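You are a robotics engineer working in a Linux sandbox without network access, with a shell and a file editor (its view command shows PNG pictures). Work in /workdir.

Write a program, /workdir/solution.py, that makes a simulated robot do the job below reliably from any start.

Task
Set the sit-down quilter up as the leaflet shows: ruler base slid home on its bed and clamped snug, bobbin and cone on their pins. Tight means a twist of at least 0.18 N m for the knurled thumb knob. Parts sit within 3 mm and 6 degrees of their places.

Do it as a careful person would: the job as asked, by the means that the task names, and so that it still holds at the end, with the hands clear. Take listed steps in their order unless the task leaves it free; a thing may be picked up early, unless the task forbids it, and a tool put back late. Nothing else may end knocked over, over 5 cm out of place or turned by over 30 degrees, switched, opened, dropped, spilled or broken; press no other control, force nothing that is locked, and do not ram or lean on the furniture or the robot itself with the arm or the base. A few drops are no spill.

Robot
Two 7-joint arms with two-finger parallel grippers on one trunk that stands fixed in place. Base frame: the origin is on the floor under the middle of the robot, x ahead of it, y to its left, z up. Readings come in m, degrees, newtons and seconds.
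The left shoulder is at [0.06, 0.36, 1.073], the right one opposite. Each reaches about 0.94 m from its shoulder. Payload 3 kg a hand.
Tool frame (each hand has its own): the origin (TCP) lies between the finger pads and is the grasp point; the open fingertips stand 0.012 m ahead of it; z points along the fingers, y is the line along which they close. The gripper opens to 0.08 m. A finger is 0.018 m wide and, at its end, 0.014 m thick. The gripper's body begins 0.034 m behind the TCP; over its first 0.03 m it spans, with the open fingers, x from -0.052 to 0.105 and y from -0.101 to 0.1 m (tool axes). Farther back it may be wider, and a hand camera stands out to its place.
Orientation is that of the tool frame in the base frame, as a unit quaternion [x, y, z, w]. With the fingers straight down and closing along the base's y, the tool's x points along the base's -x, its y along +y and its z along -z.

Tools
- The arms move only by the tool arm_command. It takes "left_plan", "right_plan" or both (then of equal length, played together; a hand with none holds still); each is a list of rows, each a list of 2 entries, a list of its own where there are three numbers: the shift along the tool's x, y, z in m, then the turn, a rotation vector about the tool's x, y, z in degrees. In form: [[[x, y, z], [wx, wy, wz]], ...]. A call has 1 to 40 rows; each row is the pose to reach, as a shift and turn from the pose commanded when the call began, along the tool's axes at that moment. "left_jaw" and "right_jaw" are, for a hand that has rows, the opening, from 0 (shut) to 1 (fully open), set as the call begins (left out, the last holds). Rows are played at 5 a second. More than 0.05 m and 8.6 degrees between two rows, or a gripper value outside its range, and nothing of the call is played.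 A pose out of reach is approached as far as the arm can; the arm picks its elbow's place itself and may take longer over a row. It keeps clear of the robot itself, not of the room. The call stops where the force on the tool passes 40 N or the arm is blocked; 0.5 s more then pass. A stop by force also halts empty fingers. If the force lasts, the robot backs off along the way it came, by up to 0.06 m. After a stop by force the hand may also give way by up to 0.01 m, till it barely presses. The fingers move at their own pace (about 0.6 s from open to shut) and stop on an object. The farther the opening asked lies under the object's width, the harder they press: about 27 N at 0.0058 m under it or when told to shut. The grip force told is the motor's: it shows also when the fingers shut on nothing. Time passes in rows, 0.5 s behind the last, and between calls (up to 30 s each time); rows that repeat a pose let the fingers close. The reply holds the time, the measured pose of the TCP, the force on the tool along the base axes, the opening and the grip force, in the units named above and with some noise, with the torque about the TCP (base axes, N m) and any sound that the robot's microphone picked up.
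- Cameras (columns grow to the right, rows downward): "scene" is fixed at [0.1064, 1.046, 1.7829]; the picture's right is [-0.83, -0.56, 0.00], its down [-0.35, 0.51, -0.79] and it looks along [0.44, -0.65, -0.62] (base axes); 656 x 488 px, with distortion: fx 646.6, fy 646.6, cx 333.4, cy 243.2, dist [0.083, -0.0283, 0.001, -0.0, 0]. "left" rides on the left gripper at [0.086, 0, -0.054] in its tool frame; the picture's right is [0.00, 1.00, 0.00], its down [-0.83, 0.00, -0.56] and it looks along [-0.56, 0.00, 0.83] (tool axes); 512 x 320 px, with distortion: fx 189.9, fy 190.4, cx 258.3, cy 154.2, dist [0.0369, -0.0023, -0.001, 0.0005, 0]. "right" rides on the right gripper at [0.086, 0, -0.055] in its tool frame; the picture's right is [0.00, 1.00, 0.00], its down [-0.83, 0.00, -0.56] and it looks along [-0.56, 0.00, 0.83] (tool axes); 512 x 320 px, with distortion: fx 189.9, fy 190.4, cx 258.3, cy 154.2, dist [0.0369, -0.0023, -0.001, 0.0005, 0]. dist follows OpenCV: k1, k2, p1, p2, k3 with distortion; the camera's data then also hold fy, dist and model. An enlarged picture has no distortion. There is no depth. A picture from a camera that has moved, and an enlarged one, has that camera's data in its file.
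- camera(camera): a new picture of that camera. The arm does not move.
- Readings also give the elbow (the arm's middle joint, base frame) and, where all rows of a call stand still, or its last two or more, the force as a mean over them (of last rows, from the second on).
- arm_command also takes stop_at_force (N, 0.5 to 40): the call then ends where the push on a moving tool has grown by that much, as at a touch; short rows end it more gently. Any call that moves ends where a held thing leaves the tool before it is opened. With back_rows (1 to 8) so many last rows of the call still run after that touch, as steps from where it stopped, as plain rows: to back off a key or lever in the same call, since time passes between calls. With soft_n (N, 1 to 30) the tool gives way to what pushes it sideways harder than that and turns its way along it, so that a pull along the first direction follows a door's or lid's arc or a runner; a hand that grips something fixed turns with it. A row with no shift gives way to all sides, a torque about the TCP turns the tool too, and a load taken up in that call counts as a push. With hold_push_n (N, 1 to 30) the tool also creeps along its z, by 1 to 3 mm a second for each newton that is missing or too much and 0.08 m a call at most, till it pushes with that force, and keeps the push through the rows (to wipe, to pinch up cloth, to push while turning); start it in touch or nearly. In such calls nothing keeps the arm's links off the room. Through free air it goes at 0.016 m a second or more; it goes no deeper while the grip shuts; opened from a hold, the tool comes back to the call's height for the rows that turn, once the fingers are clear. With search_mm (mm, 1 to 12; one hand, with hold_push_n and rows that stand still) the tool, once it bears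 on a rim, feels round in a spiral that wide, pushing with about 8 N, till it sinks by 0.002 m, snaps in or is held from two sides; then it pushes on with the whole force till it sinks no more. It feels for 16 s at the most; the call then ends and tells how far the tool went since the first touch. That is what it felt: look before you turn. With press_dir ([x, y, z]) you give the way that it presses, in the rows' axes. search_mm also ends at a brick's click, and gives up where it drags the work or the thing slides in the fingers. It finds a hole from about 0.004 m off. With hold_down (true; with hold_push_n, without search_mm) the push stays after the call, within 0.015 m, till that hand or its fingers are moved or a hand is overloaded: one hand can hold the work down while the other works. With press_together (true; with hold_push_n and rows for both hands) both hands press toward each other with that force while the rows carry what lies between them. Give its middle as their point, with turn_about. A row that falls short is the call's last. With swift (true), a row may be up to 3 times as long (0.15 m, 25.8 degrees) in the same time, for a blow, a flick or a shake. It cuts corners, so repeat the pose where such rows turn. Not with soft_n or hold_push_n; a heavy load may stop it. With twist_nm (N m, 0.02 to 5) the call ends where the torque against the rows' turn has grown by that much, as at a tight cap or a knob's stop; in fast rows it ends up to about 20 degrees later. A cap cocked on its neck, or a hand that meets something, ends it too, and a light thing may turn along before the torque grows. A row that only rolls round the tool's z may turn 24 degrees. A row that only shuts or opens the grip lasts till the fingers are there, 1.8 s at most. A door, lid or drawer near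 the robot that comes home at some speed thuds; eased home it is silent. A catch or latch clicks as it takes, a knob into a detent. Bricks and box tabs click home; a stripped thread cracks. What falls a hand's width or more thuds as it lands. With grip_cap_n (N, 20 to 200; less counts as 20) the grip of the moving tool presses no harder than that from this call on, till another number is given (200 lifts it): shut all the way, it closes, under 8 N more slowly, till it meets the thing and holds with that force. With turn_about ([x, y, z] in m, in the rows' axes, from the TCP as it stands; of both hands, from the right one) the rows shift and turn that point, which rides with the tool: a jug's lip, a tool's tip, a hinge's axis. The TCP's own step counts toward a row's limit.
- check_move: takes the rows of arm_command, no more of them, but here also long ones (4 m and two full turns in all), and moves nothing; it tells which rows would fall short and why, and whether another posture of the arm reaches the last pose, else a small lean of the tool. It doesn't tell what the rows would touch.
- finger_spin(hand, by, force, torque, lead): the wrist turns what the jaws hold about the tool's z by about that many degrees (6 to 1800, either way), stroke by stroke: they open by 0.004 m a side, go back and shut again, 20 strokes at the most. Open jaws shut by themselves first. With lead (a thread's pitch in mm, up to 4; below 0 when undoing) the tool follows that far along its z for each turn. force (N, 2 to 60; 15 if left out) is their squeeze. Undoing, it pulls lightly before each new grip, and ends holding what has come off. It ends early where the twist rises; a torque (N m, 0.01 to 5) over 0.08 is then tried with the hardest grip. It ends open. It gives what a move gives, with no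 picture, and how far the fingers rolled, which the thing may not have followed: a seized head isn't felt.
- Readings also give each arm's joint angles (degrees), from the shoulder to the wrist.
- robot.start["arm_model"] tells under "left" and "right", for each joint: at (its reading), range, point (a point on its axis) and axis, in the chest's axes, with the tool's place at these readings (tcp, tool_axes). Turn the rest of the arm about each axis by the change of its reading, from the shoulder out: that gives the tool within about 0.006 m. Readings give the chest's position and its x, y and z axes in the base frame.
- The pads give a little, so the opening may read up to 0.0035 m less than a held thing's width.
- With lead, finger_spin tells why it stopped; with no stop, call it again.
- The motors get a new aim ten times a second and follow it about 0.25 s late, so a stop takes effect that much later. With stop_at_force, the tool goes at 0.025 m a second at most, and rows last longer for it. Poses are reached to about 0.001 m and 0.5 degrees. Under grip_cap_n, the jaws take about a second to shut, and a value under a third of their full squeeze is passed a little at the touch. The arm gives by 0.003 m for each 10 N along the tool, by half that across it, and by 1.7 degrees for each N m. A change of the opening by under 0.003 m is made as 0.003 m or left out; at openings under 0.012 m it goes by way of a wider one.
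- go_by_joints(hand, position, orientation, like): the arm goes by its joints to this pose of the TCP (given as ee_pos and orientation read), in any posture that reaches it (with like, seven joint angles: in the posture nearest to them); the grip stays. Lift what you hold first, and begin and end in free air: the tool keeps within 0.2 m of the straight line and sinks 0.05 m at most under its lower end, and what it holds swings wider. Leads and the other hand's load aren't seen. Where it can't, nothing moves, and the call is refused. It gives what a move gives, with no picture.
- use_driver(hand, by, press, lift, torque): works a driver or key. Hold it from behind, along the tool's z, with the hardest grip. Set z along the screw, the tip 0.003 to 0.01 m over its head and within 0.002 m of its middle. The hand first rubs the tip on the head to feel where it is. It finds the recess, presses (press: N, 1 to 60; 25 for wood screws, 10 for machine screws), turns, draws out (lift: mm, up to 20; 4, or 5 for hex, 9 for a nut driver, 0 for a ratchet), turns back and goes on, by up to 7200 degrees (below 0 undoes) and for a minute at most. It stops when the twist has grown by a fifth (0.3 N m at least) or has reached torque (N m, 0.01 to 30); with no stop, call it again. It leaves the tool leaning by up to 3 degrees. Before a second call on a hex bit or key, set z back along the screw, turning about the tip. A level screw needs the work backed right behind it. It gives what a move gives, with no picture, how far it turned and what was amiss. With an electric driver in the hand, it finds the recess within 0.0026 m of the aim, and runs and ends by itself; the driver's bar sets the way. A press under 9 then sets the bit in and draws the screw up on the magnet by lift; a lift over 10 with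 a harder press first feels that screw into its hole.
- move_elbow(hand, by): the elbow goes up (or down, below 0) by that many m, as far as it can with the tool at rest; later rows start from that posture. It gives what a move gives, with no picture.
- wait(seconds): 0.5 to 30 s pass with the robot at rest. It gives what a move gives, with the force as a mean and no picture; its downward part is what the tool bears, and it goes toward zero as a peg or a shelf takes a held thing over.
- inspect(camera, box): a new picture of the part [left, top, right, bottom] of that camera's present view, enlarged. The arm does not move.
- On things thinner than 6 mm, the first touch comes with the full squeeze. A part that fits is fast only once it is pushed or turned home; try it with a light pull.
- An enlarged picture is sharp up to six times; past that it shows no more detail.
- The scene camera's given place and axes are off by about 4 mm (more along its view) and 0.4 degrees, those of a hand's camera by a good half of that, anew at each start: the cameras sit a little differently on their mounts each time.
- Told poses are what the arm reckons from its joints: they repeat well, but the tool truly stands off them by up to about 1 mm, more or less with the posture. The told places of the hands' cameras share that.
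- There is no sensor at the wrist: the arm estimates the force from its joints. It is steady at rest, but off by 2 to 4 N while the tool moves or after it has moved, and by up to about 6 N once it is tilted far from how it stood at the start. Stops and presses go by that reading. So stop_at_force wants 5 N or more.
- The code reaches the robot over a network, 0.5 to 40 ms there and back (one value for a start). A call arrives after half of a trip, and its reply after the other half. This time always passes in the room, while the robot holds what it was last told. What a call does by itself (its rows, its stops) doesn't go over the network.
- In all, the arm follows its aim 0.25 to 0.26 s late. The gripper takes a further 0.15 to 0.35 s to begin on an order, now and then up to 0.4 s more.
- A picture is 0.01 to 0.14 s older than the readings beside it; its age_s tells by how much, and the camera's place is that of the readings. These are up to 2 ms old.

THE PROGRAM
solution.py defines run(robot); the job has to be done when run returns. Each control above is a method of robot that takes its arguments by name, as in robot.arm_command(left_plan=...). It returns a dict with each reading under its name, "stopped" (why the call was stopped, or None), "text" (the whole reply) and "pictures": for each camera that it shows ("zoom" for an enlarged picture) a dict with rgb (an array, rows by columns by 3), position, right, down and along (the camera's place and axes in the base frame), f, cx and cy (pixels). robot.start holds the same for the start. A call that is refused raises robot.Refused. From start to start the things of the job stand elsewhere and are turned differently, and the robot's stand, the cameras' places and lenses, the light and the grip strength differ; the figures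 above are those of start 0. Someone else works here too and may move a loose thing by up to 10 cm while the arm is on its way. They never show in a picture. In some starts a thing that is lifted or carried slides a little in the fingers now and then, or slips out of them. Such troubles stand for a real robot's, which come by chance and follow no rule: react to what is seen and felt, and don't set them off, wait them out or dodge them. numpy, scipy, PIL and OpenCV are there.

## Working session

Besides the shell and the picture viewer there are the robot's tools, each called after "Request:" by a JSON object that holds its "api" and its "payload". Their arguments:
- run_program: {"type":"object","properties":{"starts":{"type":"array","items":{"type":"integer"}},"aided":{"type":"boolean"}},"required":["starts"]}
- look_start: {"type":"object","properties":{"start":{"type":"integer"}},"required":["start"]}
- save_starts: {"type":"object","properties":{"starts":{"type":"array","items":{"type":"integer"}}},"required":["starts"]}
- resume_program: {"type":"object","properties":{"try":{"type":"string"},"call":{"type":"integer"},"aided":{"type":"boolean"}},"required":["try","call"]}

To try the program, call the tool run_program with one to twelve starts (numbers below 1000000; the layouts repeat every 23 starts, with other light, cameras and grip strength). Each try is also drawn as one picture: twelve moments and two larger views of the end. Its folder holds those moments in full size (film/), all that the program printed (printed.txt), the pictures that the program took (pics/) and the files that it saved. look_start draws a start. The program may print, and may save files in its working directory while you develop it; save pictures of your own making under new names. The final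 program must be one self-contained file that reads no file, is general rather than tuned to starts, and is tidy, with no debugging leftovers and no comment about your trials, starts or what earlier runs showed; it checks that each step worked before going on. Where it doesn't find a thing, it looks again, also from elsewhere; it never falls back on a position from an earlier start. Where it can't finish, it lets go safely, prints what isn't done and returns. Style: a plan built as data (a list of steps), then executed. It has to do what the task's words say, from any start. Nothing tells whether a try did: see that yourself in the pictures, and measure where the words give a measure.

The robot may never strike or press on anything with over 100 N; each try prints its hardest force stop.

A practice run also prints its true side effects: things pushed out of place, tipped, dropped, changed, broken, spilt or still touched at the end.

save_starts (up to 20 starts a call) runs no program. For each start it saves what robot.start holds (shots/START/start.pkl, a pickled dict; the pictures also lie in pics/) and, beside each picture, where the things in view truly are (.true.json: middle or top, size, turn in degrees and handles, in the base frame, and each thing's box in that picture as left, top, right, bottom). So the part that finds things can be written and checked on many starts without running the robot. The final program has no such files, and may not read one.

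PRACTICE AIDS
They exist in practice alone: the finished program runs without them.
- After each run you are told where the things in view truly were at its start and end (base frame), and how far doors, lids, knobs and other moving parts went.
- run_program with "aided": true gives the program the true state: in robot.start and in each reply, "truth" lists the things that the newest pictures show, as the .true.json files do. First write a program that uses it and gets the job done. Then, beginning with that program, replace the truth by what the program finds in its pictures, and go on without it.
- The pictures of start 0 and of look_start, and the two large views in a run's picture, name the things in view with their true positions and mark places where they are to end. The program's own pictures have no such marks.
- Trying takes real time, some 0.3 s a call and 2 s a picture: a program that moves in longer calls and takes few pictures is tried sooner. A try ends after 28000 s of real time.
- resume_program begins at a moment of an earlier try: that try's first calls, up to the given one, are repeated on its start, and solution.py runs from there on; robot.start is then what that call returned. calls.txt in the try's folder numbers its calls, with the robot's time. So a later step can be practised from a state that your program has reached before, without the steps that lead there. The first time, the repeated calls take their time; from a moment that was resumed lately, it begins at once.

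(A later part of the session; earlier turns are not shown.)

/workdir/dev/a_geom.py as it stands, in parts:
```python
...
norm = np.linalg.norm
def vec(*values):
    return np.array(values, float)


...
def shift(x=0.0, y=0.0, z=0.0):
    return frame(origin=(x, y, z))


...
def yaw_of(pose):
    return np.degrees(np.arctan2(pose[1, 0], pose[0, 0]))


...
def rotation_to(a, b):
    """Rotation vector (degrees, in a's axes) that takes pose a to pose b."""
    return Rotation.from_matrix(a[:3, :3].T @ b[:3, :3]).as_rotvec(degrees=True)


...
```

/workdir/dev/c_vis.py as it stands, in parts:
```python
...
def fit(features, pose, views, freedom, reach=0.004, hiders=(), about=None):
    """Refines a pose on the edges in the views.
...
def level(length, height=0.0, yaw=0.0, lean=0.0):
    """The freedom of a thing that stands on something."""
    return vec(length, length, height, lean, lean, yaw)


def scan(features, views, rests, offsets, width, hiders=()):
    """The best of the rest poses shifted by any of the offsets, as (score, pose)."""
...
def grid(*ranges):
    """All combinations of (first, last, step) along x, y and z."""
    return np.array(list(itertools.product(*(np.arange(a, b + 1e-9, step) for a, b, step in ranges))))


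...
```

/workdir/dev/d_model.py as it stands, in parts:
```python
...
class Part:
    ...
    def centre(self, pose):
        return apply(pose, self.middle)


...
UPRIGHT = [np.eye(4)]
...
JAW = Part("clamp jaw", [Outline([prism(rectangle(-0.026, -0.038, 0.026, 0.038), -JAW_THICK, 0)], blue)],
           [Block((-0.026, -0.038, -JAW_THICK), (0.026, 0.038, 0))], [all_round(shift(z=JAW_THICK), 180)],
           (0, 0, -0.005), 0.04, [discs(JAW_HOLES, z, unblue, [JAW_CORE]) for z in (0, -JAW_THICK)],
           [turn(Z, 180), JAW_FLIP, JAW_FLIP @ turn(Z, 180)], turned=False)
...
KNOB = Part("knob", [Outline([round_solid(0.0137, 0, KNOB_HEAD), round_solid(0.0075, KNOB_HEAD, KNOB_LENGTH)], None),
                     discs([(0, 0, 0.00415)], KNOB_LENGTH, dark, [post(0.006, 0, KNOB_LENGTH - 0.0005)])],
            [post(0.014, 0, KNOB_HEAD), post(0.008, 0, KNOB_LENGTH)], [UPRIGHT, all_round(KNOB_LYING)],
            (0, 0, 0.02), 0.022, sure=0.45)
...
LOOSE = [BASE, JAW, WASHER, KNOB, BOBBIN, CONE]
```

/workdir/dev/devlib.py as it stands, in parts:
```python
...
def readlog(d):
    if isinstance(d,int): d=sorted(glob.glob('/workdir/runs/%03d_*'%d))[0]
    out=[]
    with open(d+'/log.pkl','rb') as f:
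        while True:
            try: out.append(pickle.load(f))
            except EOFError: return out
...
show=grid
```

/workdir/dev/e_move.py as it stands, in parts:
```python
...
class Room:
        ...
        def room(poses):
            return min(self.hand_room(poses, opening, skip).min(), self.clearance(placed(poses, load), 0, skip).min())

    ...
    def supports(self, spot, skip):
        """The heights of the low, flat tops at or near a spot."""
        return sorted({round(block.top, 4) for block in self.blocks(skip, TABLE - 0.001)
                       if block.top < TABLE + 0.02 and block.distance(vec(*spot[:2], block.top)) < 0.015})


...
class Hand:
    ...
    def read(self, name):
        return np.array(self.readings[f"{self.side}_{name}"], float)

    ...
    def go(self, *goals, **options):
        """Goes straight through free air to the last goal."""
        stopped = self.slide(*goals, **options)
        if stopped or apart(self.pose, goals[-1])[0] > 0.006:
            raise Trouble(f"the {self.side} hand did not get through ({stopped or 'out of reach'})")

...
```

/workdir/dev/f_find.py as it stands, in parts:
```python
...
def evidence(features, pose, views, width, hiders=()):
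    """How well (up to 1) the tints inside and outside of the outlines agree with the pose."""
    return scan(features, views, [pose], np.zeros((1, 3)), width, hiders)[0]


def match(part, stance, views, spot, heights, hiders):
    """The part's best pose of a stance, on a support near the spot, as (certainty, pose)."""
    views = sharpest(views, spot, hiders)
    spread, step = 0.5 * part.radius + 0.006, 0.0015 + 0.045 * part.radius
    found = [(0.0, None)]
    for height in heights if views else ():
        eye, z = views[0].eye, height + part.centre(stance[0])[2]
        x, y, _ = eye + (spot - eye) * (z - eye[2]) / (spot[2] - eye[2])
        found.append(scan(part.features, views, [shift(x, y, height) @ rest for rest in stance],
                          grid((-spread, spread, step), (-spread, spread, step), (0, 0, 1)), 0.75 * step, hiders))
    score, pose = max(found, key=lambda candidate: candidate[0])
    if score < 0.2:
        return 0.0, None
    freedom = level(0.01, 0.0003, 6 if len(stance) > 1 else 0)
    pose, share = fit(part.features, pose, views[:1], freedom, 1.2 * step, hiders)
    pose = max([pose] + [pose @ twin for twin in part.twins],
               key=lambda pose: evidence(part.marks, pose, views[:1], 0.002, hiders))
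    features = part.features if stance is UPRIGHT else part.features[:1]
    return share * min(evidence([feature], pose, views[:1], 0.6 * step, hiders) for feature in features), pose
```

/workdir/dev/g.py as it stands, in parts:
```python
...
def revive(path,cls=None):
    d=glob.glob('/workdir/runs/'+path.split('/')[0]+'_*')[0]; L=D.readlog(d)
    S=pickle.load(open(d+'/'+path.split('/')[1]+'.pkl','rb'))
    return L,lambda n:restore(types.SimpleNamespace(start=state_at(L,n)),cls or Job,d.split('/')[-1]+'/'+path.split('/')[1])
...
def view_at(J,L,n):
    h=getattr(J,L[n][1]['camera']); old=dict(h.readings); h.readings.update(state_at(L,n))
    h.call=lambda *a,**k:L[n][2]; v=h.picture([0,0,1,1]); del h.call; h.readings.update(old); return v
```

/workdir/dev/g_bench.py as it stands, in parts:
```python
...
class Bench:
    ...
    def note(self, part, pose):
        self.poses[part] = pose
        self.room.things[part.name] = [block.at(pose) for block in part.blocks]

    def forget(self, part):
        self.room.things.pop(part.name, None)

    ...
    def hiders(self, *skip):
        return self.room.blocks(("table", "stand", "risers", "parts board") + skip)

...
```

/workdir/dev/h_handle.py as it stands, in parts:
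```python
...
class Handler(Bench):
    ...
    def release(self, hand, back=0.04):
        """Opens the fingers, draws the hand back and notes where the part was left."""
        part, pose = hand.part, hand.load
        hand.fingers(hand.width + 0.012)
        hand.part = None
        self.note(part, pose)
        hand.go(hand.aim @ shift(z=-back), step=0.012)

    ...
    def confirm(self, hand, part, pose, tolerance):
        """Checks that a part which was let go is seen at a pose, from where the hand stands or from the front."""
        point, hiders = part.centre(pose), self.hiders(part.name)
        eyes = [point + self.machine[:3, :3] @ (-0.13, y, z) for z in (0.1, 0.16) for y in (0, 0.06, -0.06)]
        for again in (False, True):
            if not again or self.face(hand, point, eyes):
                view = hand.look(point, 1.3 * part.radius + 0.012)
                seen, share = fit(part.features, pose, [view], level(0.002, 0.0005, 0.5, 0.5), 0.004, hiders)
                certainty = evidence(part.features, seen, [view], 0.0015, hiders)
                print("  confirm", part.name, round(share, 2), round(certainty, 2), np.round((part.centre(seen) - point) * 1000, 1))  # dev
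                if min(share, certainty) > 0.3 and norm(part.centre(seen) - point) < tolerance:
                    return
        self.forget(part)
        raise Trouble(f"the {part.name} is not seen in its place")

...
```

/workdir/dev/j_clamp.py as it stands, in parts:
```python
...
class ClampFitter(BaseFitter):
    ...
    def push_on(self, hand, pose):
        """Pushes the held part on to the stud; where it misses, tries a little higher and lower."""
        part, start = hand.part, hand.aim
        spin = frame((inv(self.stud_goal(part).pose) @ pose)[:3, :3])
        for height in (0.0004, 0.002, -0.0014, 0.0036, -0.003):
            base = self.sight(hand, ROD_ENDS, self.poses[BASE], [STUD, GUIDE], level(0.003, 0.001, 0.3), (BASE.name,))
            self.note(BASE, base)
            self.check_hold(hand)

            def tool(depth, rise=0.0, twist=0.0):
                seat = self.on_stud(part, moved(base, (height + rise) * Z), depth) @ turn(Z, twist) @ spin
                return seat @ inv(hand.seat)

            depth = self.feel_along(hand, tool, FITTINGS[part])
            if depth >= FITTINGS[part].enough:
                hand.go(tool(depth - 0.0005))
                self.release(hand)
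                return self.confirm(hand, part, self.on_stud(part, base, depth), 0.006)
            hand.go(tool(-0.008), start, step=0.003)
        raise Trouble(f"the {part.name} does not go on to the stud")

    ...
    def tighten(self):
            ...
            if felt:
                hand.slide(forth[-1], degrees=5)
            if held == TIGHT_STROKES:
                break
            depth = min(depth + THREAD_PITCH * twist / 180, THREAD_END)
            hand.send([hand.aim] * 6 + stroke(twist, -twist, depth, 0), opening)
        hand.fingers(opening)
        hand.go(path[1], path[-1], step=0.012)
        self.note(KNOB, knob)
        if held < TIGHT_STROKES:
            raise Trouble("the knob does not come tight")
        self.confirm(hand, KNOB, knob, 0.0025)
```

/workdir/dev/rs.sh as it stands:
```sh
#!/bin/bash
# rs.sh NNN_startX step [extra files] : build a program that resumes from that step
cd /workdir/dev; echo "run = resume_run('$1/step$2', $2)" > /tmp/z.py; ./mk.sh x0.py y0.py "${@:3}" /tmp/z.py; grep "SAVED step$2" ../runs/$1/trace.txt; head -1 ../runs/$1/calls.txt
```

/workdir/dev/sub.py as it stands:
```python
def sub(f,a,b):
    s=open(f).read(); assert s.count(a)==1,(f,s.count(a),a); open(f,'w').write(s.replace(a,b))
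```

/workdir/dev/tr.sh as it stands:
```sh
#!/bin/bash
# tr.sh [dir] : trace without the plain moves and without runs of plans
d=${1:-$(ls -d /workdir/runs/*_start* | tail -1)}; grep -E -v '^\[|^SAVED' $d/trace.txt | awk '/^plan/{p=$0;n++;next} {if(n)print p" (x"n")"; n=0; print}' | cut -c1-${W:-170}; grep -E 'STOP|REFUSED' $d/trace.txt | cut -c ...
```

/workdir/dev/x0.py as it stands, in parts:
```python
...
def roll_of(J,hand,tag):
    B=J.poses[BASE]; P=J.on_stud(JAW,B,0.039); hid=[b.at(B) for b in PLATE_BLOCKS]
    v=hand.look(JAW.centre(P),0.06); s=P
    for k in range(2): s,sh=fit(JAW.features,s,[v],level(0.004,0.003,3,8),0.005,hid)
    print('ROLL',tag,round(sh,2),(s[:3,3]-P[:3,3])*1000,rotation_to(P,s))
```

View /workdir/pics/a.png

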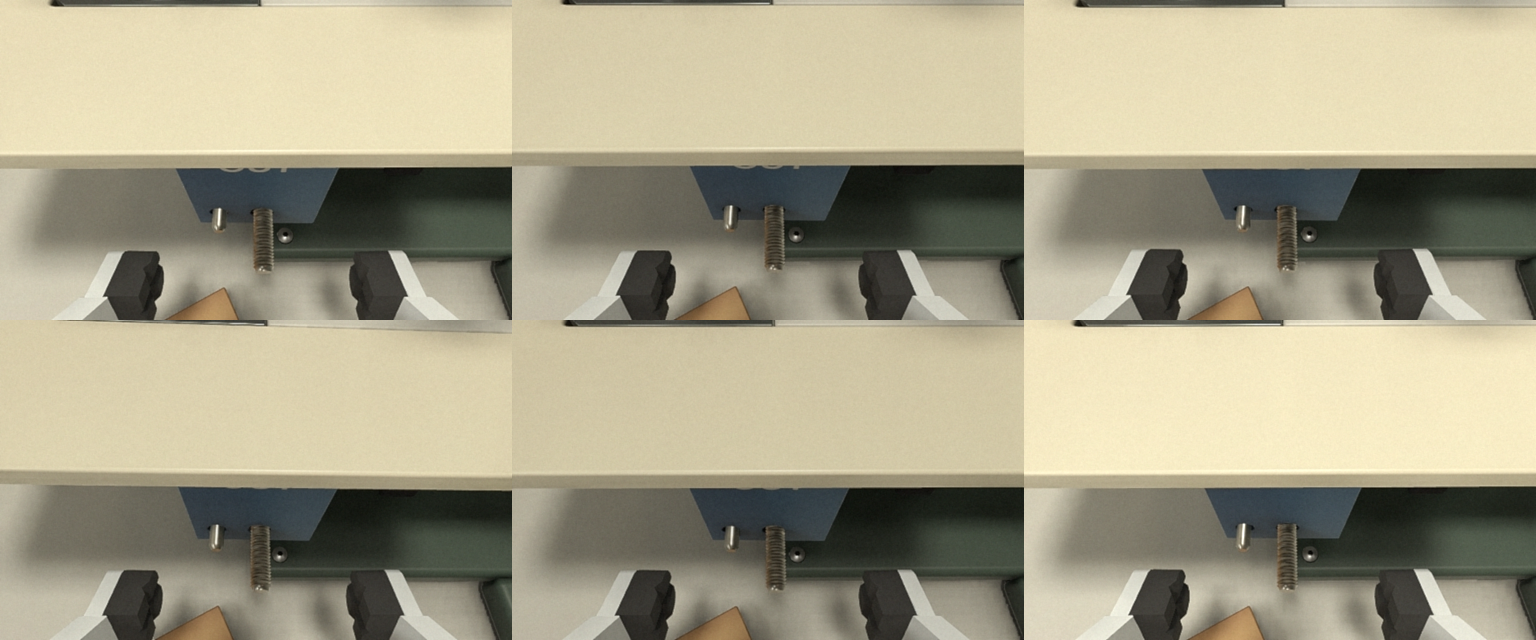

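```bash
cd /workdir/dev; export OMP_NUM_THREADS=1; python3 - <<'P'
from sub import sub
sub('f_find.py','''    found = [(0.0, None)]
    for height in heights if views else ():
        eye, z = views[0].eye, height + part.centre(stance[0])[2]
        x, y, _ = eye + (spot - eye) * (z - eye[2]) / (spot[2] - eye[2])
        found.append(scan(part.features, views, [shift(x, y, height) @ rest for rest in stance],
                          grid((-spread, spread, step), (-spread, spread, step), (0, 0, 1)), 0.75 * step, hiders))
    score, pose = max(found, key=lambda candidate: candidate[0])
    if score < 0.2:
        return 0.0, None
    freedom = level(0.01, 0.0003, 6 if len(stance) > 1 else 0)
    pose, share = fit(part.features, pose, views[:1], freedom, 1.2 * step, hiders)
    pose = max([pose] + [pose @ twin for twin in part.twins],
               key=lambda pose: evidence(part.marks, pose, views[:1], 0.002, hiders))
    features = part.features if stance is UPRIGHT else part.features[:1]
    return share * min(evidence([feature], pose, views[:1], 0.6 * step, hiders) for feature in features), pose
''','''    offsets = grid((-spread, spread, step), (-spread, spread, step), (0, 0, 1))
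    freedom = level(0.01, 0.0003, 6 if len(stance) > 1 else 0)
    features = part.features if stance is UPRIGHT else part.features[:1]
    found = [(0.0, None)]
    for height in heights if views else ():
        eye, z = views[0].eye, height + part.centre(stance[0])[2]
        x, y, _ = eye + (spot - eye) * (z - eye[2]) / (spot[2] - eye[2])
        score, pose = scan(features, views, [shift(x, y, height) @ rest for rest in stance], offsets, 0.75 * step, hiders)
        if score > 0.2:
            pose, share = fit(features, pose, views[:1], freedom, 1.2 * step, hiders)
            pose = max([pose] + [pose @ twin for twin in part.twins],
                       key=lambda pose: evidence(part.marks, pose, views[:1], 0.002, hiders))
            tints = min(evidence([feature], pose, views[:1], 0.6 * step, hiders) for feature in features)
            found.append((share * tints, pose))
    return max(found, key=lambda candidate: candidate[0])
''')
sub('h_handle.py','''level(0.002, 0.0005, 0.5, 0.5), 0.004, hiders)''','''level(0.002, 0.001, 4, 4), 0.005, hiders)''')
sub('h_handle.py','''np.round((part.centre(seen) - point) * 1000, 1))  # dev
                if min(share, certainty) > 0.3 and norm(part.centre(seen) - point) < tolerance:
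                    return
''','''np.round((part.centre(seen) - point) * 1000, 1), np.round(rotation_to(pose, seen), 1))  # dev
                if min(share, certainty) > 0.3 and norm(part.centre(seen) - point) < tolerance:
                    return seen
''')
sub('j_clamp.py','''                hand.go(tool(depth - 0.0005))
                self.release(hand)
''','''                hand.go(tool(depth - 0.0005, -0.0012))
                self.release(hand)
                if part is not JAW: roll_of(self, hand, part.name)  # dev
''')
sub('j_clamp.py','''        self.note(KNOB, knob)
''','''        self.note(KNOB, knob)
        roll_of(self, hand, "tight")  # dev
''')
P
cat > t41.py <<'P'
exec(open('/workdir/dev/g.py').read())
L,rv=revive('033/step4'); J=rv(21)
L=D.readlog(35); ins=[i for i,l in enumerate(L) if l[0]=='inspect']; print(ins)
V=[view_at(J,L,i) for i in ins[2:7]]; P0=J.poses[JAW]; print(P0[:3,3]); J.forget(JAW)
for v in V[:2]:
  for hgt in J.room.supports(P0[:3,3],[p.name for p in LOOSE]):
    c,p=match(JAW,JAW.stances[0],[v],vec(0.652,0.257,0.745),[hgt],J.hiders(JAW.name)); print(hgt,c,p is not None and (p[:3,3],yaw_of(p)))
D.show([v.rgb.astype(np.uint8) for v in V],3)
P
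python3 t41.py; ./rs.sh 033_start0 4
```

```text
[9, 11, 21, 22, 29, 31, 35, 48, 50, 53, 55, 83, 89, 95, 101, 107, 113]
[0.6497 0.2531 0.766 ]
0.74 0.7140607962179898 (array([0.653 , 0.2544, 0.75  ]), np.float64(-59.75057337498511))
0.748 0.9545739022700863 (array([0.6512, 0.2538, 0.758 ]), np.float64(-61.209725482600525))
0.756 0.9813375251237736 (array([0.6491, 0.2533, 0.766 ]), np.float64(-62.169999776782326))
0.74 0.3791078926092004 (array([0.6516, 0.2543, 0.75  ]), np.float64(-60.28223971688447))
0.748 0.6910175404069103 (array([0.6508, 0.2536, 0.758 ]), np.float64(-61.6293548611747))
0.756 0.997385069381359 (array([0.6491, 0.2535, 0.766 ]), np.float64(-62.519193942229954))
SAVED step4 at call 21
1 2.1 s arm_command
```

View /workdir/pics/a.png

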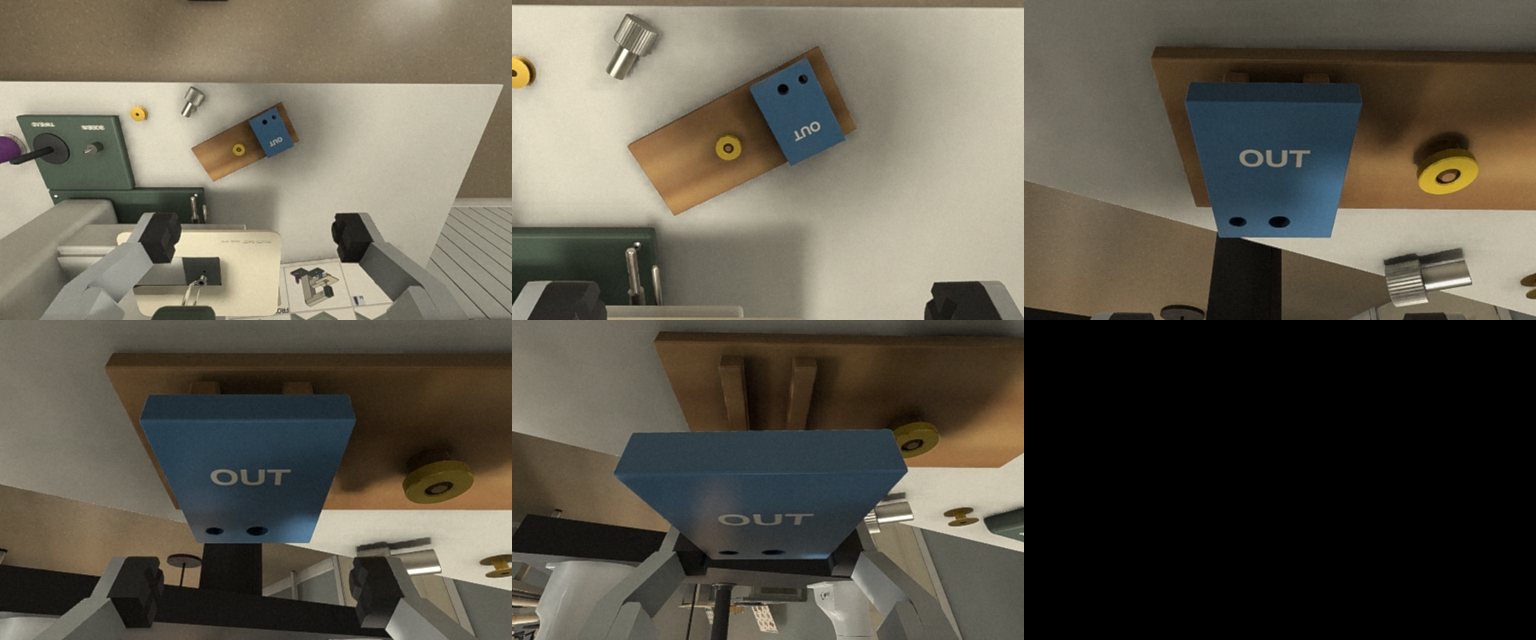

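Request:
{"api": "resume_program", "payload": {"try": "033_start0", "call": 142}}

```text
start 0: the program ran to its end; ended at 1080 s after 567 calls; force stops 0; side effects: none; picture: runs/036_start0/film.png
truly, at the start (base frame, m): slotted ruler base middle [0.759, 0.491, 0.783], turned 82.0 degrees; clamp jaw middle [0.649, 0.255, 0.761], turned -62.0 degrees; thrust washer middle [0.68, 0.195, 0.758], turned -62.0 degrees; brass bobbin middle [0.618, 0.018, 0.745], turned -83.0 degrees; quilting thread cone middle [0.682, -0.239, 0.79], turned 164.0 degrees; knurled thumb knob middle [0.704, 0.149, 0.772], turned -62.0 degrees
truly, at the end (base frame, m): slotted ruler base middle [0.842, 0.149, 0.842], turned -90.0 degrees; clamp jaw middle [0.784, 0.119, 0.836], turned -90.0 degrees; thrust washer middle [0.777, 0.119, 0.811], turned 90.0 degrees; brass bobbin middle [0.659, -0.079, 0.77], turned -37.0 degrees; quilting thread cone middle [0.682, -0.239, 0.79], turned 164.0 degrees; knurled thumb knob middle [0.75, 0.119, 0.812], turned -90.0 degrees; black plug middle [0.658, -0.542, 0.747], turned 90.0 degrees; black plug middle [0.658, -0.458, 0.747], turned 90.0 degrees
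cpu 30 Stopped: the bobbin is not to be seen. Not done: put the bobbin on its pin; put the cone on its pin; take the hands clear.
```

```bash
cd /workdir/dev; ./tr.sh | grep -v feel | cut -c1-150
```

```text
STEP put the clamp jaw on its rods
plan clamp jaw left 0.48 1 12 [[-0.3, -0.16, -0.94], [0.94, -0.0, -0.34]] (x1)
  close clamp jaw 1.0 1.0 [-0.0012  0.0012 -0.0005]
  close clamp jaw 0.97 1.0 [-0.     -0.0001  0.    ]
  hold clamp jaw 0.75 [ 0.  -0.1 -0. ] [ 0.  -0.  -0.1] 0.89 [-0.1 -0.1 -0.3] [ 0.2 -0.5 -0.1]
  hold clamp jaw 0.73 [ 0.1 -0.1  0.1] [ 0.  -0.1 -0. ] 0.90 [ 0.6  0.1 -0.3] [ 0.2 -0.   0. ]
  sight 2 0.86 [ 1.5  1.3 -0.1] [0.   0.   0.16]
  hold clamp jaw 0.95 [-0.1 -0.  -0.2] [ 0.   0.1 -0. ] 0.97 [-0.1  0.  -0.4] [ 0.2 -0.  -0.1]
  confirm clamp jaw 0.98 0.97 [ 0.5 -0.4 -0.1] [-0.4 -0.9 -0.5]
STEP put the washer on the stud
plan washer left 0.57 2 24 [[0.33, -0.33, -0.88], [0.88, -0.0, -0.47]] (x1)
  close washer 0.95 0.99 [ 0.0005  0.0002 -0.0008]
  close washer 0.63 0.97 [-0.0009  0.001   0.001 ]
  hold washer 0.97 [0. 0. 0.] [ 0.  -0.1 -0. ] 0.94 [-0.3  0.   0.3] [ 0.  -0.5 -0. ]
  hold washer 0.99 [0.2 0.  0.3] [ 0.  0. -0.] 0.99 [-0.2 -0.   0.7] [ 0.1  0.  -0.1]
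  sight 2 0.9 [ 0.1 -0.4 -0. ] [ 0.   -0.   -0.01]
  hold washer 0.97 [-0.1  0.  -0.1] [ 0. -0. -0.] 1.00 [-0.6  0.   0.3] [ 0.1 -0.2 -0.1]
ROLL washer 0.93 [ 0.4935  0.0486 -0.948 ] [-0.5652  0.0545 -0.577 ]
  confirm washer 0.94 0.97 [-0.7  0.1 -0.2] [ 0.7 -1.1  0. ]
STEP put the knob on the stud
plan knob left 0.48 1 6 [[0.55, -0.39, -0.73], [0.68, -0.0, -0.73]] (x1)
  close knob 0.33 0.36 [-0.0004 -0.0048 -0.    ]
    match knob [0.61  0.106 0.755] 0.28
    match knob [0.61  0.106 0.755] 0.84
plan knob left 0.47 1 6 [[0.57, -0.37, -0.73], [0.68, -0.0, -0.73]] (x1)
  close knob 0.85 0.84 [0.     0.0005 0.0012]
  close knob 0.84 0.83 [ 0.0002 -0.0002  0.0003]
  hold knob 0.68 [0.  0.2 0.2] [-0.1 -0.   0.1] 0.84 [0.9 0.4 0.1] [-0.2  3.5  0.2]
  hold knob 0.78 [-0.1 -0.1 -0.2] [ 0.  0. -0.] 0.88 [-0.  -0.2 -0.3] [ 0.1  1.1 -0.1]
  sight 2 0.88 [-0.3 -0.   0.1] [ 0.   -0.    0.05]
  hold knob 0.49 [-0.  -0.1 -0. ] [ 0. -0. -0.] 0.87 [ 0.4 -0.1  1.9] [ 0.   0.6 -0. ]
ROLL knob 0.7 [ 0.0693  0.224  -1.0134] [-1.2674 -0.3882 -0.5762]
  confirm knob 0.92 0.81 [-0.2  0.4  1.6] [-0.1 -3.7  0.2]
STEP tighten the knob
   stroke 0 0 18.0 [-0.3 -1.  -1.3] [-0.04 -0.16  0.03] 27.1
   stroke 1 0 18.2 [-1.1  1.1 -0.4] [-0.02  0.05  0.11] 27.1
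   stroke 2 0 18.3 [ 1.  -1.3  0.3] [-0.25  0.03  0.09] 27.2
   stroke 3 0 18.5 [ 0.9 -0.4 -0.4] [-0.06 -0.06  0.17] 26.9
   stroke 4 0 18.7 [ 0.9  0.2 -1.3] [-0.04  0.03  0.19] 26.7
   stroke 5 0 18.9 [-3.2  0.4 -1.5] [-0.13 -0.02  0.15] 26.6
   stroke 6 0 19.0 [-2.3  2.   0.2] [-0.11 -0.17  0.3 ] 26.9
   stroke 7 0 19.2 [0.  0.4 0. ] [-0.12 -0.15  0.03] 26.8
   stroke 8 0 19.4 [-0.5  1.2  0.6] [-0.25 -0.02  0.05] 26.6
   stroke 9 0 19.6 [ 0.4 -0.6 -1.1] [-0.16 -0.1   0.26] 26.8
   stroke 10 0 19.7 [-1.7 -0.4 -0.8] [-0.07  0.03  0.13] 27.2
   stroke 11 0 19.9 [-1.8  1.5 -0.5] [-0.1   0.04  0.31] 27.1
   stroke 12 0 20.1 [-1.2  1.2  0.1] [-0.23 -0.07 -0.11] 26.6
   stroke 13 0 20.3 [ 0.3 -0.3 -0.9] [-0.07 -0.08  0.35] 26.7
   stroke 14 0 20.4 [-0.1 -0.4  0.3] [ 0.   -0.03  0.01] 27.3
   stroke 15 0 20.6 [ 1.   0.8 -1. ] [-0.19  0.08  0.04] 27.1
   stroke 16 0 20.8 [ 0.7  1.1 -0.4] [-0.1  -0.01  0.1 ] 26.5
   stroke 17 0 21.0 [-0.6  2.1  0.2] [-0.08 -0.02  0.38] 27.1
   stroke 18 0 21.1 [-1.8  1.3 -0.6] [-0.07 -0.06  0.18] 27.6
   stroke 19 0 21.3 [ 0.  -0.5 -1.8] [-0.14 -0.14  0.42] 26.9
   stroke 20 0 21.5 [-2.   2.2  0.2] [-0.22 -0.07  0.04] 26.8
   stroke 21 0 21.6 [-2.4  2.  -0.8] [-0.19 -0.03 -0.03] 27.2
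   stroke 22 0 21.8 [0.6 0.  0.2] [-0.2  -0.1   0.04] 27.6
   stroke 23 0 22.0 [ 1.2  2.  -1.2] [-0.2  -0.18 -0.11] 27.2
   stroke 24 0 22.2 [ 1.4  0.7 -0.6] [-0.25 -0.08  0.26] 26.7
   stroke 25 0 22.3 [ 1.9 -0.3 -0.2] [ 0.02 -0.13  0.22] 26.9
   stroke 26 0 22.5 [ 1.5 -0.4 -0.7] [-0.15 -0.11  0.2 ] 27.3
   stroke 27 0 22.7 [ 2.4  0.5 -0.7] [-0.16 -0.02  0.14] 26.8
   stroke 28 0 22.9 [ 1.   0.2 -2.2] [-0.1  -0.07  0.17] 27.0
   stroke 29 0 23.0 [-1.3  0.  -0.8] [-0.1   0.09  0.14] 27.0
   stroke 30 0 23.2 [ 1.1 -1.9 -0.1] [ 0.01 -0.03  0.21] 26.9
   stroke 31 0 23.4 [-2.1  0.1 -1.7] [-0.05 -0.17  0.22] 26.8
   stroke 32 0 23.6 [ 1.3 -0.6 -1.7] [-0.06 -0.17  0.19] 26.8
       ['stopped in row 5 (left hand): the torque grew by the amount asked; the commanded pose is now the measured one']
   stroke 33 1 23.7 [-0.9  1.4 -0.4] [-0.02 -0.29  0.14] 26.9
   stroke 34 0 23.9 [-2.3  2.4 -1.4] [-0.07 -0.04  0.11] 26.9
   stroke 35 0 24.1 [-0.4 -0.1 -0.9] [-0.04 -0.18  0.01] 26.8
   stroke 36 0 24.2 [ 0.2 -1.  -0.9] [-0.11 -0.08  0.21] 27.5
   stroke 37 0 24.4 [-2.4 -0.1 -1.2] [ 0.05 -0.09  0.27] 26.8
   stroke 38 0 24.6 [-0.7 -0.3 -1.6] [-0.12 -0.21  0.16] 26.9
   stroke 39 0 24.8 [ 1.4 -0.3 -0.8] [-0.11 -0.01  0.29] 27.2
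   stroke 40 0 24.9 [ 1.1 -1.5 -0.5] [0.03 0.13 0.17] 27.0
   stroke 41 0 25.1 [ 0.9 -0.1  0.1] [-0.09  0.05  0.11] 27.1
   stroke 42 0 25.3 [-1.7  0.9 -1.1] [-0.21  0.07  0.13] 26.8
       ['stopped in row 7 (left hand): the torque grew by the amount asked; the commanded pose is now the measured one']
   stroke 43 1 25.4 [ 0.1 -1.2  0.4] [ 0.09 -0.21  0.18] 27.1
   stroke 44 0 25.4 [-0.2  0.2 -1.5] [-0.25 -0.16  0.04] 27.1
       ['stopped in row 2 (left hand): the torque grew by the amount asked; the commanded pose is now the measured one']
   stroke 45 1 25.4 [ 0.8  1.4 -0.9] [ 0.03 -0.22  0.04] 27.1
   stroke 46 0 25.4 [-0.1  2.4  0. ] [-0.6   0.01  0.13] 26.6
       ['stopped in row 2 (left hand): the torque grew by the amount asked; the commanded pose is now the measured one']
   stroke 47 1 25.4 [ 2.3 -2.1 -0.3] [-0.16 -0.08  0.05] 26.9
       ['stopped in row 2 (left hand): the torque grew by the amount asked; the commanded pose is now the measured one']
   stroke 48 2 25.4 [-1.   4.  -1.3] [0.15 0.04 0.67] 26.7
       ['stopped in row 2 (left hand): the torque grew by the amount asked; the commanded pose is now the measured one']
   stroke 49 3 25.4 [-0.2  2.1 -0.6] [0.   0.1  0.51] 27.3
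       ['stopped in row 2 (left hand): the torque grew by the amount asked; the commanded pose is now the measured one']
   stroke 50 4 25.4 [ 3.4  4.7 -1.2] [-0.16 -0.2   0.47] 27.0
       ['stopped in row 2 (left hand): the torque grew by the amount asked; the commanded pose is now the measured one']
   stroke 51 5 25.4 [-0.2  1.7 -2. ] [-0.22  0.14  0.48] 27.0
ROLL tight 0.0 [ 0.2934 -0.49   -0.1914] [ 0.4689 -0.5942  0.065 ]
  confirm knob 0.89 0.87 [-0.7  0.1  1.9] [-0.2  3.4  0.2]
STEP put the bobbin on its pin
plan bobbin right 0.17 1 5 [[0.0, -0.0, -1.0], [-0.0, -0.0, -1.0]] (x1)
  close bobbin 0.99 1.0 [0.     0.0006 0.0001]
  close bobbin 0.96 1.0 [ 0.     -0.0002 -0.0003]
  hold bobbin 0.88 [-0.  -0.  -0.1] [ 0. -0. -0.] 1.00 [-0.6 -0.  -0. ] [ 0.   1.4 -0. ]
  hold bobbin 0.73 [-0.   0.1 -0.1] [-0. -0.  0.] 0.98 [ 0.8 -0.1 -0.7] [ 0.1 -0.3 -0. ]
TROUBLE the right hand did not get through (out of reach)
plan bobbin right 0.17 1 5 [[0.0, 0.0, -1.0], [-0.0, -0.0, -1.0]] (x1)
  close bobbin 0.99 1.0 [ 0.0002 -0.0008 -0.0002]
  close bobbin 0.9 1.0 [-0.      0.0001  0.0002]
  hold bobbin 0.56 [ 0.1 -0.   0.1] [ 0.  0. -0.] 0.94 [ 0.8 -0.  -0.3] [ 0.  -0.2  0. ]
  hold bobbin 0.96 [-0.  -0.1 -0. ] [ 0. -0. -0.] 0.96 [-0.  -0.2 -0. ] [ 0.1 -0.  -0. ]
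       ['stopped in row 5 (right hand): the held thing left the tool; the commanded pose is now the measured one']
TROUBLE the right hand did not get through (stopped in row 5 (right hand): the held thing left the tool; the commanded pose is now the measured one)
    match bobbin [ 0.638 -0.096  0.745] 0.0
    match bobbin [ 0.638 -0.096  0.745] 0.0
    match bobbin [0.677 0.252 0.752] 0.0
    match bobbin [0.677 0.252 0.752] 0.0
    match bobbin [0.629 0.228 0.752] 0.0
    match bobbin [0.629 0.228 0.752] 0.0
    match bobbin [0.685 0.108 0.752] 0.17
    match bobbin [0.685 0.108 0.752] 0.1
    match bobbin [0.737 0.132 0.752] 0.14
    match bobbin [0.737 0.132 0.752] 0.09
    match bobbin [0.681 0.188 0.752] 0.1
    match bobbin [0.681 0.188 0.752] 0.05
    match bobbin [ 0.638 -0.096  0.745] 0.0
    match bobbin [ 0.638 -0.096  0.745] 0.0
    match bobbin [0.681 0.112 0.752] 0.16
    match bobbin [0.681 0.112 0.752] 0.13
    match bobbin [0.737 0.14  0.752] 0.24
    match bobbin [0.737 0.14  0.752] 0.12
    match bobbin [0.617 0.248 0.752] 0.2
    match bobbin [0.617 0.248 0.752] 0.14
    match bobbin [0.669 0.276 0.752] 0.13
    match bobbin [0.669 0.276 0.752] 0.06
    match bobbin [0.681 0.252 0.752] 0.19
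    match bobbin [0.681 0.252 0.752] 0.09
    match bobbin [ 0.638 -0.096  0.745] 0.0
    match bobbin [ 0.638 -0.096  0.745] 0.0
    match bobbin [0.669 0.272 0.752] 0.0
    match bobbin [0.669 0.272 0.752] 0.23
    match bobbin [0.681 0.248 0.752] 0.0
    match bobbin [0.681 0.248 0.752] 0.14
    match bobbin [0.741 0.128 0.752] 0.0
    match bobbin [0.741 0.128 0.752] 0.1
    match bobbin [ 0.569 -0.364  0.752] 0.0
    match bobbin [ 0.569 -0.364  0.752] 0.0
    match bobbin [ 0.569 -0.384  0.752] 0.0
    match bobbin [ 0.569 -0.384  0.752] 0.0
    match bobbin [ 0.638 -0.096  0.745] 0.0
    match bobbin [ 0.638 -0.096  0.745] 0.0
    match bobbin [0.609 0.264 0.752] 0.21
    match bobbin [0.609 0.264 0.752] 0.17
    match bobbin [0.685 0.116 0.752] 0.15
    match bobbin [0.685 0.116 0.752] 0.08
    match bobbin [0.661 0.292 0.752] 0.23
    match bobbin [0.661 0.292 0.752] 0.17
    match bobbin [0.621 0.24  0.752] 0.22
    match bobbin [0.621 0.24  0.752] 0.21
    match bobbin [0.737 0.144 0.752] 0.14
    match bobbin [0.737 0.144 0.752] 0.07
    match bobbin [ 0.638 -0.096  0.745] 0.0
    match bobbin [ 0.638 -0.096  0.745] 0.0
    match bobbin [0.717 0.2   0.752] 0.0
    match bobbin [0.717 0.2   0.752] 0.2
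    match bobbin [0.669 0.156 0.752] 0.0
    match bobbin [0.669 0.156 0.752] 0.21
    match bobbin [0.689 0.26  0.752] 0.0
    match bobbin [0.689 0.26  0.752] 0.15
    match bobbin [0.665 0.3   0.752] 0.3
    match bobbin [0.665 0.3   0.752] 0.1
    match bobbin [0.621 0.276 0.752] 0.0
    match bobbin [0.621 0.276 0.752] 0.05
    match bobbin [ 0.638 -0.096  0.745] 0.0
    match bobbin [ 0.638 -0.096  0.745] 0.0
    match bobbin [0.685 0.12  0.752] 0.15
    match bobbin [0.685 0.12  0.752] 0.06
    match bobbin [0.737 0.144 0.752] 0.23
    match bobbin [0.737 0.144 0.752] 0.08
    match bobbin [0.685 0.26  0.752] 0.25
    match bobbin [0.685 0.26  0.752] 0.12
    match bobbin [0.609 0.268 0.752] 0.18
    match bobbin [0.609 0.268 0.752] 0.12
    match bobbin [0.661 0.3   0.752] 0.23
    match bobbin [0.661 0.3   0.752] 0.13
TROUBLE the bobbin is not to be seen
    match bobbin [ 0.638 -0.096  0.745] 0.0
    match bobbin [ 0.638 -0.096  0.745] 0.0
    match bobbin [0.677 0.252 0.752] 0.0
    match bobbin [0.677 0.252 0.752] 0.1
    match bobbin [0.685 0.108 0.752] 0.21
    match bobbin [0.685 0.108 0.752] 0.09
    match bobbin [0.733 0.132 0.752] 0.17
    match bobbin [0.733 0.132 0.752] 0.07
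    match bobbin [0.629 0.224 0.752] 0.0
    match bobbin [0.629 0.224 0.752] 0.12
    match bobbin [0.681 0.188 0.752] 0.12
    match bobbin [0.681 0.188 0.752] 0.04
    match bobbin [ 0.638 -0.096  0.745] 0.0
    match bobbin [ 0.638 -0.096  0.745] 0.0
    match bobbin [0.681 0.112 0.752] 0.18
    match bobbin [0.681 0.112 0.752] 0.12
    match bobbin [0.737 0.14  0.752] 0.23
    match bobbin [0.737 0.14  0.752] 0.11
    match bobbin [0.669 0.276 0.752] 0.14
    match bobbin [0.669 0.276 0.752] 0.07
    match bobbin [0.617 0.248 0.752] 0.17
    match bobbin [0.617 0.248 0.752] 0.13
    match bobbin [0.681 0.252 0.752] 0.19
    match bobbin [0.681 0.252 0.752] 0.09
    match bobbin [ 0.638 -0.096  0.745] 0.0
    match bobbin [ 0.638 -0.096  0.745] 0.0
    match bobbin [0.669 0.272 0.752] 0.0
    match bobbin [0.669 0.272 0.752] 0.19
    match bobbin [0.681 0.248 0.752] 0.0
    match bobbin [0.681 0.248 0.752] 0.12
    match bobbin [0.733 0.124 0.752] 0.0
    match bobbin [0.733 0.124 0.752] 0.1
    match bobbin [ 0.569 -0.284  0.752] 0.09
    match bobbin [ 0.569 -0.284  0.752] 0.04
    match bobbin [ 0.569 -0.324  0.752] 0.0
    match bobbin [ 0.569 -0.324  0.752] 0.0
    match bobbin [ 0.638 -0.096  0.745] 0.0
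    match bobbin [ 0.638 -0.096  0.745] 0.0
    match bobbin [0.609 0.264 0.752] 0.24
    match bobbin [0.609 0.264 0.752] 0.19
    match bobbin [0.621 0.244 0.752] 0.26
    match bobbin [0.621 0.244 0.752] 0.21
    match bobbin [0.685 0.116 0.752] 0.16
    match bobbin [0.685 0.116 0.752] 0.09
    match bobbin [0.661 0.292 0.752] 0.24
    match bobbin [0.661 0.292 0.752] 0.15
    match bobbin [0.737 0.144 0.752] 0.13
    match bobbin [0.737 0.144 0.752] 0.07
    match bobbin [ 0.638 -0.096  0.745] 0.0
    match bobbin [ 0.638 -0.096  0.745] 0.0
    match bobbin [0.717 0.2   0.752] 0.0
    match bobbin [0.717 0.2   0.752] 0.28
    match bobbin [0.669 0.156 0.752] 0.0
    match bobbin [0.669 0.156 0.752] 0.2
    match bobbin [0.689 0.26  0.752] 0.0
    match bobbin [0.689 0.26  0.752] 0.16
    match bobbin [0.665 0.3   0.752] 0.25
    match bobbin [0.665 0.3   0.752] 0.08
    match bobbin [0.621 0.276 0.752] 0.0
    match bobbin [0.621 0.276 0.752] 0.04
    match bobbin [ 0.638 -0.096  0.745] 0.0
    match bobbin [ 0.638 -0.096  0.745] 0.0
    match bobbin [0.685 0.12  0.752] 0.15
    match bobbin [0.685 0.12  0.752] 0.06
    match bobbin [0.737 0.144 0.752] 0.21
    match bobbin [0.737 0.144 0.752] 0.08
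    match bobbin [0.685 0.26  0.752] 0.26
    match bobbin [0.685 0.26  0.752] 0.12
    match bobbin [0.609 0.268 0.752] 0.22
    match bobbin [0.609 0.268 0.752] 0.1
    match bobbin [0.661 0.3   0.752] 0.2
    match bobbin [0.661 0.3   0.752] 0.11
TROUBLE the bobbin is not to be seen
Stopped: the bobbin is not to be seen. Not done: put the bobbin on its pin; put the cone on its pin; take the hands clear.
[285] arm l9 t720 [0.7357,0.1193,0.8161] F[-0.9,1.4,-0.4] M[-0.02,-0.29,0.14] g0.0271/26.9 q[-3,47,22,97,-114,18,-64] {'twist_nm': 0.3} STOP stopped i
[316] arm l9 t811 [0.7373,0.1181,0.8165] F[0.1,-1.2,0.4] M[0.09,-0.21,0.18] g0.0271/27.1 q[24,44,-7,98,-93,16,-76] {'twist_nm': 0.3} STOP stopped in r
[323] arm l9 t828 [0.7367,0.1193,0.8154] F[0.8,1.4,-0.9] M[0.03,-0.22,0.04] g0.0273/27.1 q[-8,52,27,90,-147,6,-24] {'twist_nm': 0.3} STOP stopped in r
[330] arm l9 t848 [0.7369,0.1201,0.8157] F[2.3,-2.1,-0.3] M[-0.16,-0.08,0.05] g0.0271/26.9 q[-9,52,27,90,-147,6,-25] {'twist_nm': 0.3} STOP stopped in
[334] arm l9 t858 [0.736,0.1198,0.8156] F[-1.0,4.0,-1.3] M[0.15,0.04,0.67] g0.0273/26.7 q[-7,52,25,90,-146,5,-25] {'twist_nm': 0.3} STOP stopped in ro
[338] arm l9 t869 [0.7367,0.1202,0.8161] F[-0.2,2.1,-0.6] M[0.0,0.1,0.51] g0.0271/27.3 q[-9,52,27,90,-150,6,-22] {'twist_nm': 0.3} STOP stopped in row
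[342] arm l9 t879 [0.7369,0.1193,0.8155] F[3.4,4.7,-1.2] M[-0.16,-0.2,0.47] g0.0273/27.0 q[-8,52,26,90,-149,5,-22] {'twist_nm': 0.3} STOP stopped in r
[346] arm l9 t889 [0.7365,0.1198,0.8156] F[-0.2,1.7,-2.0] M[-0.22,0.14,0.48] g0.0273/27.0 q[-9,52,28,90,-151,6,-20] {'twist_nm': 0.3} STOP stopped in 
[402] arm r5 t960 [0.6386,-0.0962,0.8331] F[0.73,0.78,-0.35] M[-0.04,0.14,-0.05] g0.0/20.8 q[1,37,24,107,-22,41,83]  STOP stopped in row 5 (right hand
```

```bash
cd /workdir/dev; cat > tr.sh <<'P'
#!/bin/bash
# tr.sh [dir] : trace without the plain moves, runs of plans, poor matches, strokes
d=${1:-$(ls -d /workdir/runs/*_start* | tail -1)}; grep -E -v "^\[|^SAVED|torque grew" $d/trace.txt | awk '
function flush(){ if(n)print p" (x"n")"; n=0; if(m)print "    ("m" poor matches)"; m=0; if(f!="")print "   feel"f; f=""; if(s!="")print "   strokes "s; s=""}
/^plan/{p=$0;n++;next} /^ +match/{if($NF<0.4){m++;next}} /^ +feel/{f=f" "$3; next} /^ +stroke/{s=s $3; next} {flush(); print} END{flush()}' | cut -c1-${W:-150}; grep -E 'STOP|REFUSED' $d/trace.txt | grep -v twist_nm | sed -E 's/ M\[.*STOP stopped/ /' | cut -c1-170
P
grep -A48 "STEP put the bobbin" ../runs/036_start0/trace.txt | grep '^\[' | cut -c1-170 | tail -36
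```

```text
[353] go_ l0 t902 [0.6725,0.4228,1.1056] F[0.7,0.5,-1.2] M[-0.05,-0.1,0.07] g0.0361/0.0 q[20,0,-22,122,-47,39,-46]  
[354] go_ l0 t903 [0.45,0.5197,1.1407] F[1.3,0.6,-1.3] M[-0.12,0.23,0.13] g0.0361/0.0 q[10,-28,-27,133,-13,72,-11]  
[355] arm l3 t905 [0.4499,0.5195,1.1409] F[1.21,0.54,-1.24] M[-0.11,0.22,0.14] g0.0801/0.0 q[10,-28,-27,133,-13,72,-11] {'left_jaw': 1.0} 
[356] go_ r0 t907 [0.5873,-0.3788,1.0738] F[0.0,-0.9,0.0] M[-0.02,-0.23,0.03] g0.0801/0.1 q[13,-3,-15,121,2,62,22]  
[357] go_ r0 t909 [0.6526,-0.1837,0.9655] F[0.3,-0.9,-0.6] M[0.03,-0.03,0.04] g0.0801/0.1 q[33,20,-18,109,10,53,60]  
[358] go_ r0 t910 [0.6177,0.0175,0.8234] F[0.9,0.8,-0.2] M[-0.11,0.13,-0.17] g0.0801/0.1 q[52,42,-20,97,20,44,98]  
[359] arm r3 t912 [0.6177,0.0175,0.8235] F[1.11,-0.01,-0.61] M[-0.04,0.14,-0.16] g0.0429/0.1 q[52,42,-20,97,20,44,98] {'right_jaw': 0.537} 
[361] arm r4 t914 [0.6179,0.0177,0.7849] F[0.72,-0.33,-0.58] M[0.02,-0.04,0.06] g0.0429/0.0 q[51,47,-18,96,21,41,97]  
[363] arm r6 t916 [0.6178,0.0173,0.7532] F[0.82,0.09,0.74] M[-0.14,-0.02,0.08] g0.0429/0.0 q[50,50,-17,94,22,38,96] {'stop_at_force': 12} 
[364] arm r6 t918 [0.6179,0.0173,0.7532] F[0.85,0.26,0.7] M[-0.15,-0.04,0.08] g0.0244/27.0 q[50,50,-17,94,22,38,96] {'right_jaw': 0.0} 
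[365] arm r8 t920 [0.6177,0.0178,0.7934] F[0.24,-0.1,-0.59] M[-0.01,-0.08,-0.11] g0.0244/26.8 q[51,46,-19,96,20,41,97]  
[367] go_ r0 t921 [0.6178,0.0171,0.8184] F[1.4,0.6,-1.4] M[-0.25,0.22,0.01] g0.0244/26.5 q[51,43,-20,97,19,43,98]  
[368] go_ r0 t922 [0.6466,-0.0211,0.819] F[0.5,0.2,-0.2] M[-0.18,0.05,0.01] g0.0244/26.9 q[50,44,-22,96,22,44,92]  
[369] go_ r0 t922 [0.6743,-0.0602,0.8182] F[-0.8,1.3,-0.2] M[-0.36,-0.11,0.05] g0.0244/27.0 q[47,46,-24,94,24,46,87]  
[370] arm r3 t924 [0.6745,-0.0605,0.8182] F[-0.68,0.57,-0.16] M[-0.17,-0.21,0.02] g0.0242/27.1 q[47,46,-24,94,24,46,87]  
[372] arm r5 t925 [0.6262,-0.0737,0.8332] F[0.83,0.04,-0.4] M[-0.02,0.24,-0.11] g0.0242/26.8 q[51,37,-26,107,23,41,87]  
[374] arm r5 t927 [0.6745,-0.0605,0.8184] F[0.36,0.62,-0.44] M[-0.04,-0.04,-0.06] g0.0242/26.7 q[47,46,-24,94,24,46,87]  
[375] arm r6 t928 [0.6982,-0.0541,0.8702] F[-12.62,-2.96,-11.59] M[-0.08,-0.25,0.05] g0.0242/26.8 q[46,44,-25,87,22,53,89]  
[376] go_ r0 t929 [0.6748,-0.0612,0.8182] F[1.7,0.4,0.8] M[-0.13,0.02,0.06] g0.0242/26.5 q[46,45,-23,94,23,45,87]  
[377] go_ r0 t930 [0.6467,-0.0212,0.8185] F[0.2,0.1,-0.6] M[-0.16,-0.15,-0.15] g0.0242/27.2 q[50,44,-23,96,23,44,92]  
[378] go_ r0 t931 [0.6465,-0.0209,0.8185] F[0.4,0.5,-0.6] M[-0.18,-0.09,-0.11] g0.0242/26.8 q[50,44,-23,96,23,44,92]  
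[379] go_ r0 t932 [0.618,0.0166,0.8193] F[0.9,-0.2,-0.7] M[-0.1,0.01,-0.18] g0.0242/27.0 q[51,43,-19,97,19,43,98]  
[380] go_ r0 t932 [0.6172,0.0185,0.7936] F[0.4,1.1,0.8] M[-0.27,-0.04,0.05] g0.0242/27.0 q[50,46,-18,96,20,41,97]  
[381] arm r5 t934 [0.618,0.0169,0.7605] F[0.82,0.85,-0.14] M[-0.22,0.08,-0.04] g0.0242/26.8 q[49,49,-17,95,21,38,96]  
[382] arm r7 t936 [0.6181,0.0168,0.7529] F[1.61,0.12,3.47] M[-0.01,0.1,0.15] g0.0242/27.3 q[49,50,-16,95,21,38,96] {'stop_at_force': 8} 
[383] arm r6 t938 [0.6179,0.0166,0.7525] F[0.73,-0.23,3.06] M[0.02,0.02,0.04] g0.0365/0.7 q[49,50,-16,95,21,38,96] {'right_jaw': 0.455} 
[384] arm r6 t940 [0.6184,0.0163,0.7917] F[0.85,0.85,-0.43] M[-0.12,-0.04,0.0] g0.0363/0.1 q[50,46,-18,96,20,41,97]  
[385] go_ r0 t942 [0.6179,0.0161,0.8216] F[1.9,0.7,-1.8] M[-0.13,0.25,-0.2] g0.0363/0.1 q[51,42,-19,98,19,43,98]  
[386] go_ r0 t944 [0.5969,0.0123,0.798] F[0.7,0.0,0.2] M[0.07,0.09,0.0] g0.0363/0.1 q[29,42,6,97,-4,46,96]  
[387] go_ r0 t945 [0.6173,0.0179,0.854] F[0.4,0.6,-1.7] M[-0.21,-0.04,0.01] g0.0363/0.2 q[8,42,30,97,-27,48,95]  
[388] go_ r0 t946 [0.617,0.0178,0.8238] F[0.0,0.4,0.3] M[-0.11,-0.15,-0.11] g0.0363/0.0 q[9,45,29,97,-28,46,95]  
[389] arm r3 t947 [0.617,0.0177,0.8236] F[-0.03,0.32,0.37] M[-0.11,-0.13,-0.11] g0.0433/0.1 q[9,45,29,97,-28,46,95] {'right_jaw': 0.537} 
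[391] arm r4 t949 [0.6178,0.0177,0.7853] F[0.79,-0.74,-0.57] M[0.05,0.06,0.04] g0.0433/0.2 q[11,49,26,95,-30,43,96]  
[393] arm r6 t951 [0.618,0.0172,0.7533] F[0.63,0.71,0.24] M[-0.24,0.01,-0.05] g0.0433/0.1 q[12,52,25,94,-30,40,96] {'stop_at_force': 12} 
[394] arm r6 t953 [0.618,0.0172,0.7534] F[0.41,0.77,0.21] M[-0.24,0.03,-0.04] g0.0244/27.5 q[12,52,25,94,-30,40,96] {'right_jaw': 0.0} 
[395] arm r8 t955 [0.6178,0.0168,0.7939] F[0.59,0.5,-1.76] M[-0.23,0.02,-0.1] g0.0244/27.2 q[10,48,27,96,-30,44,96]  
```

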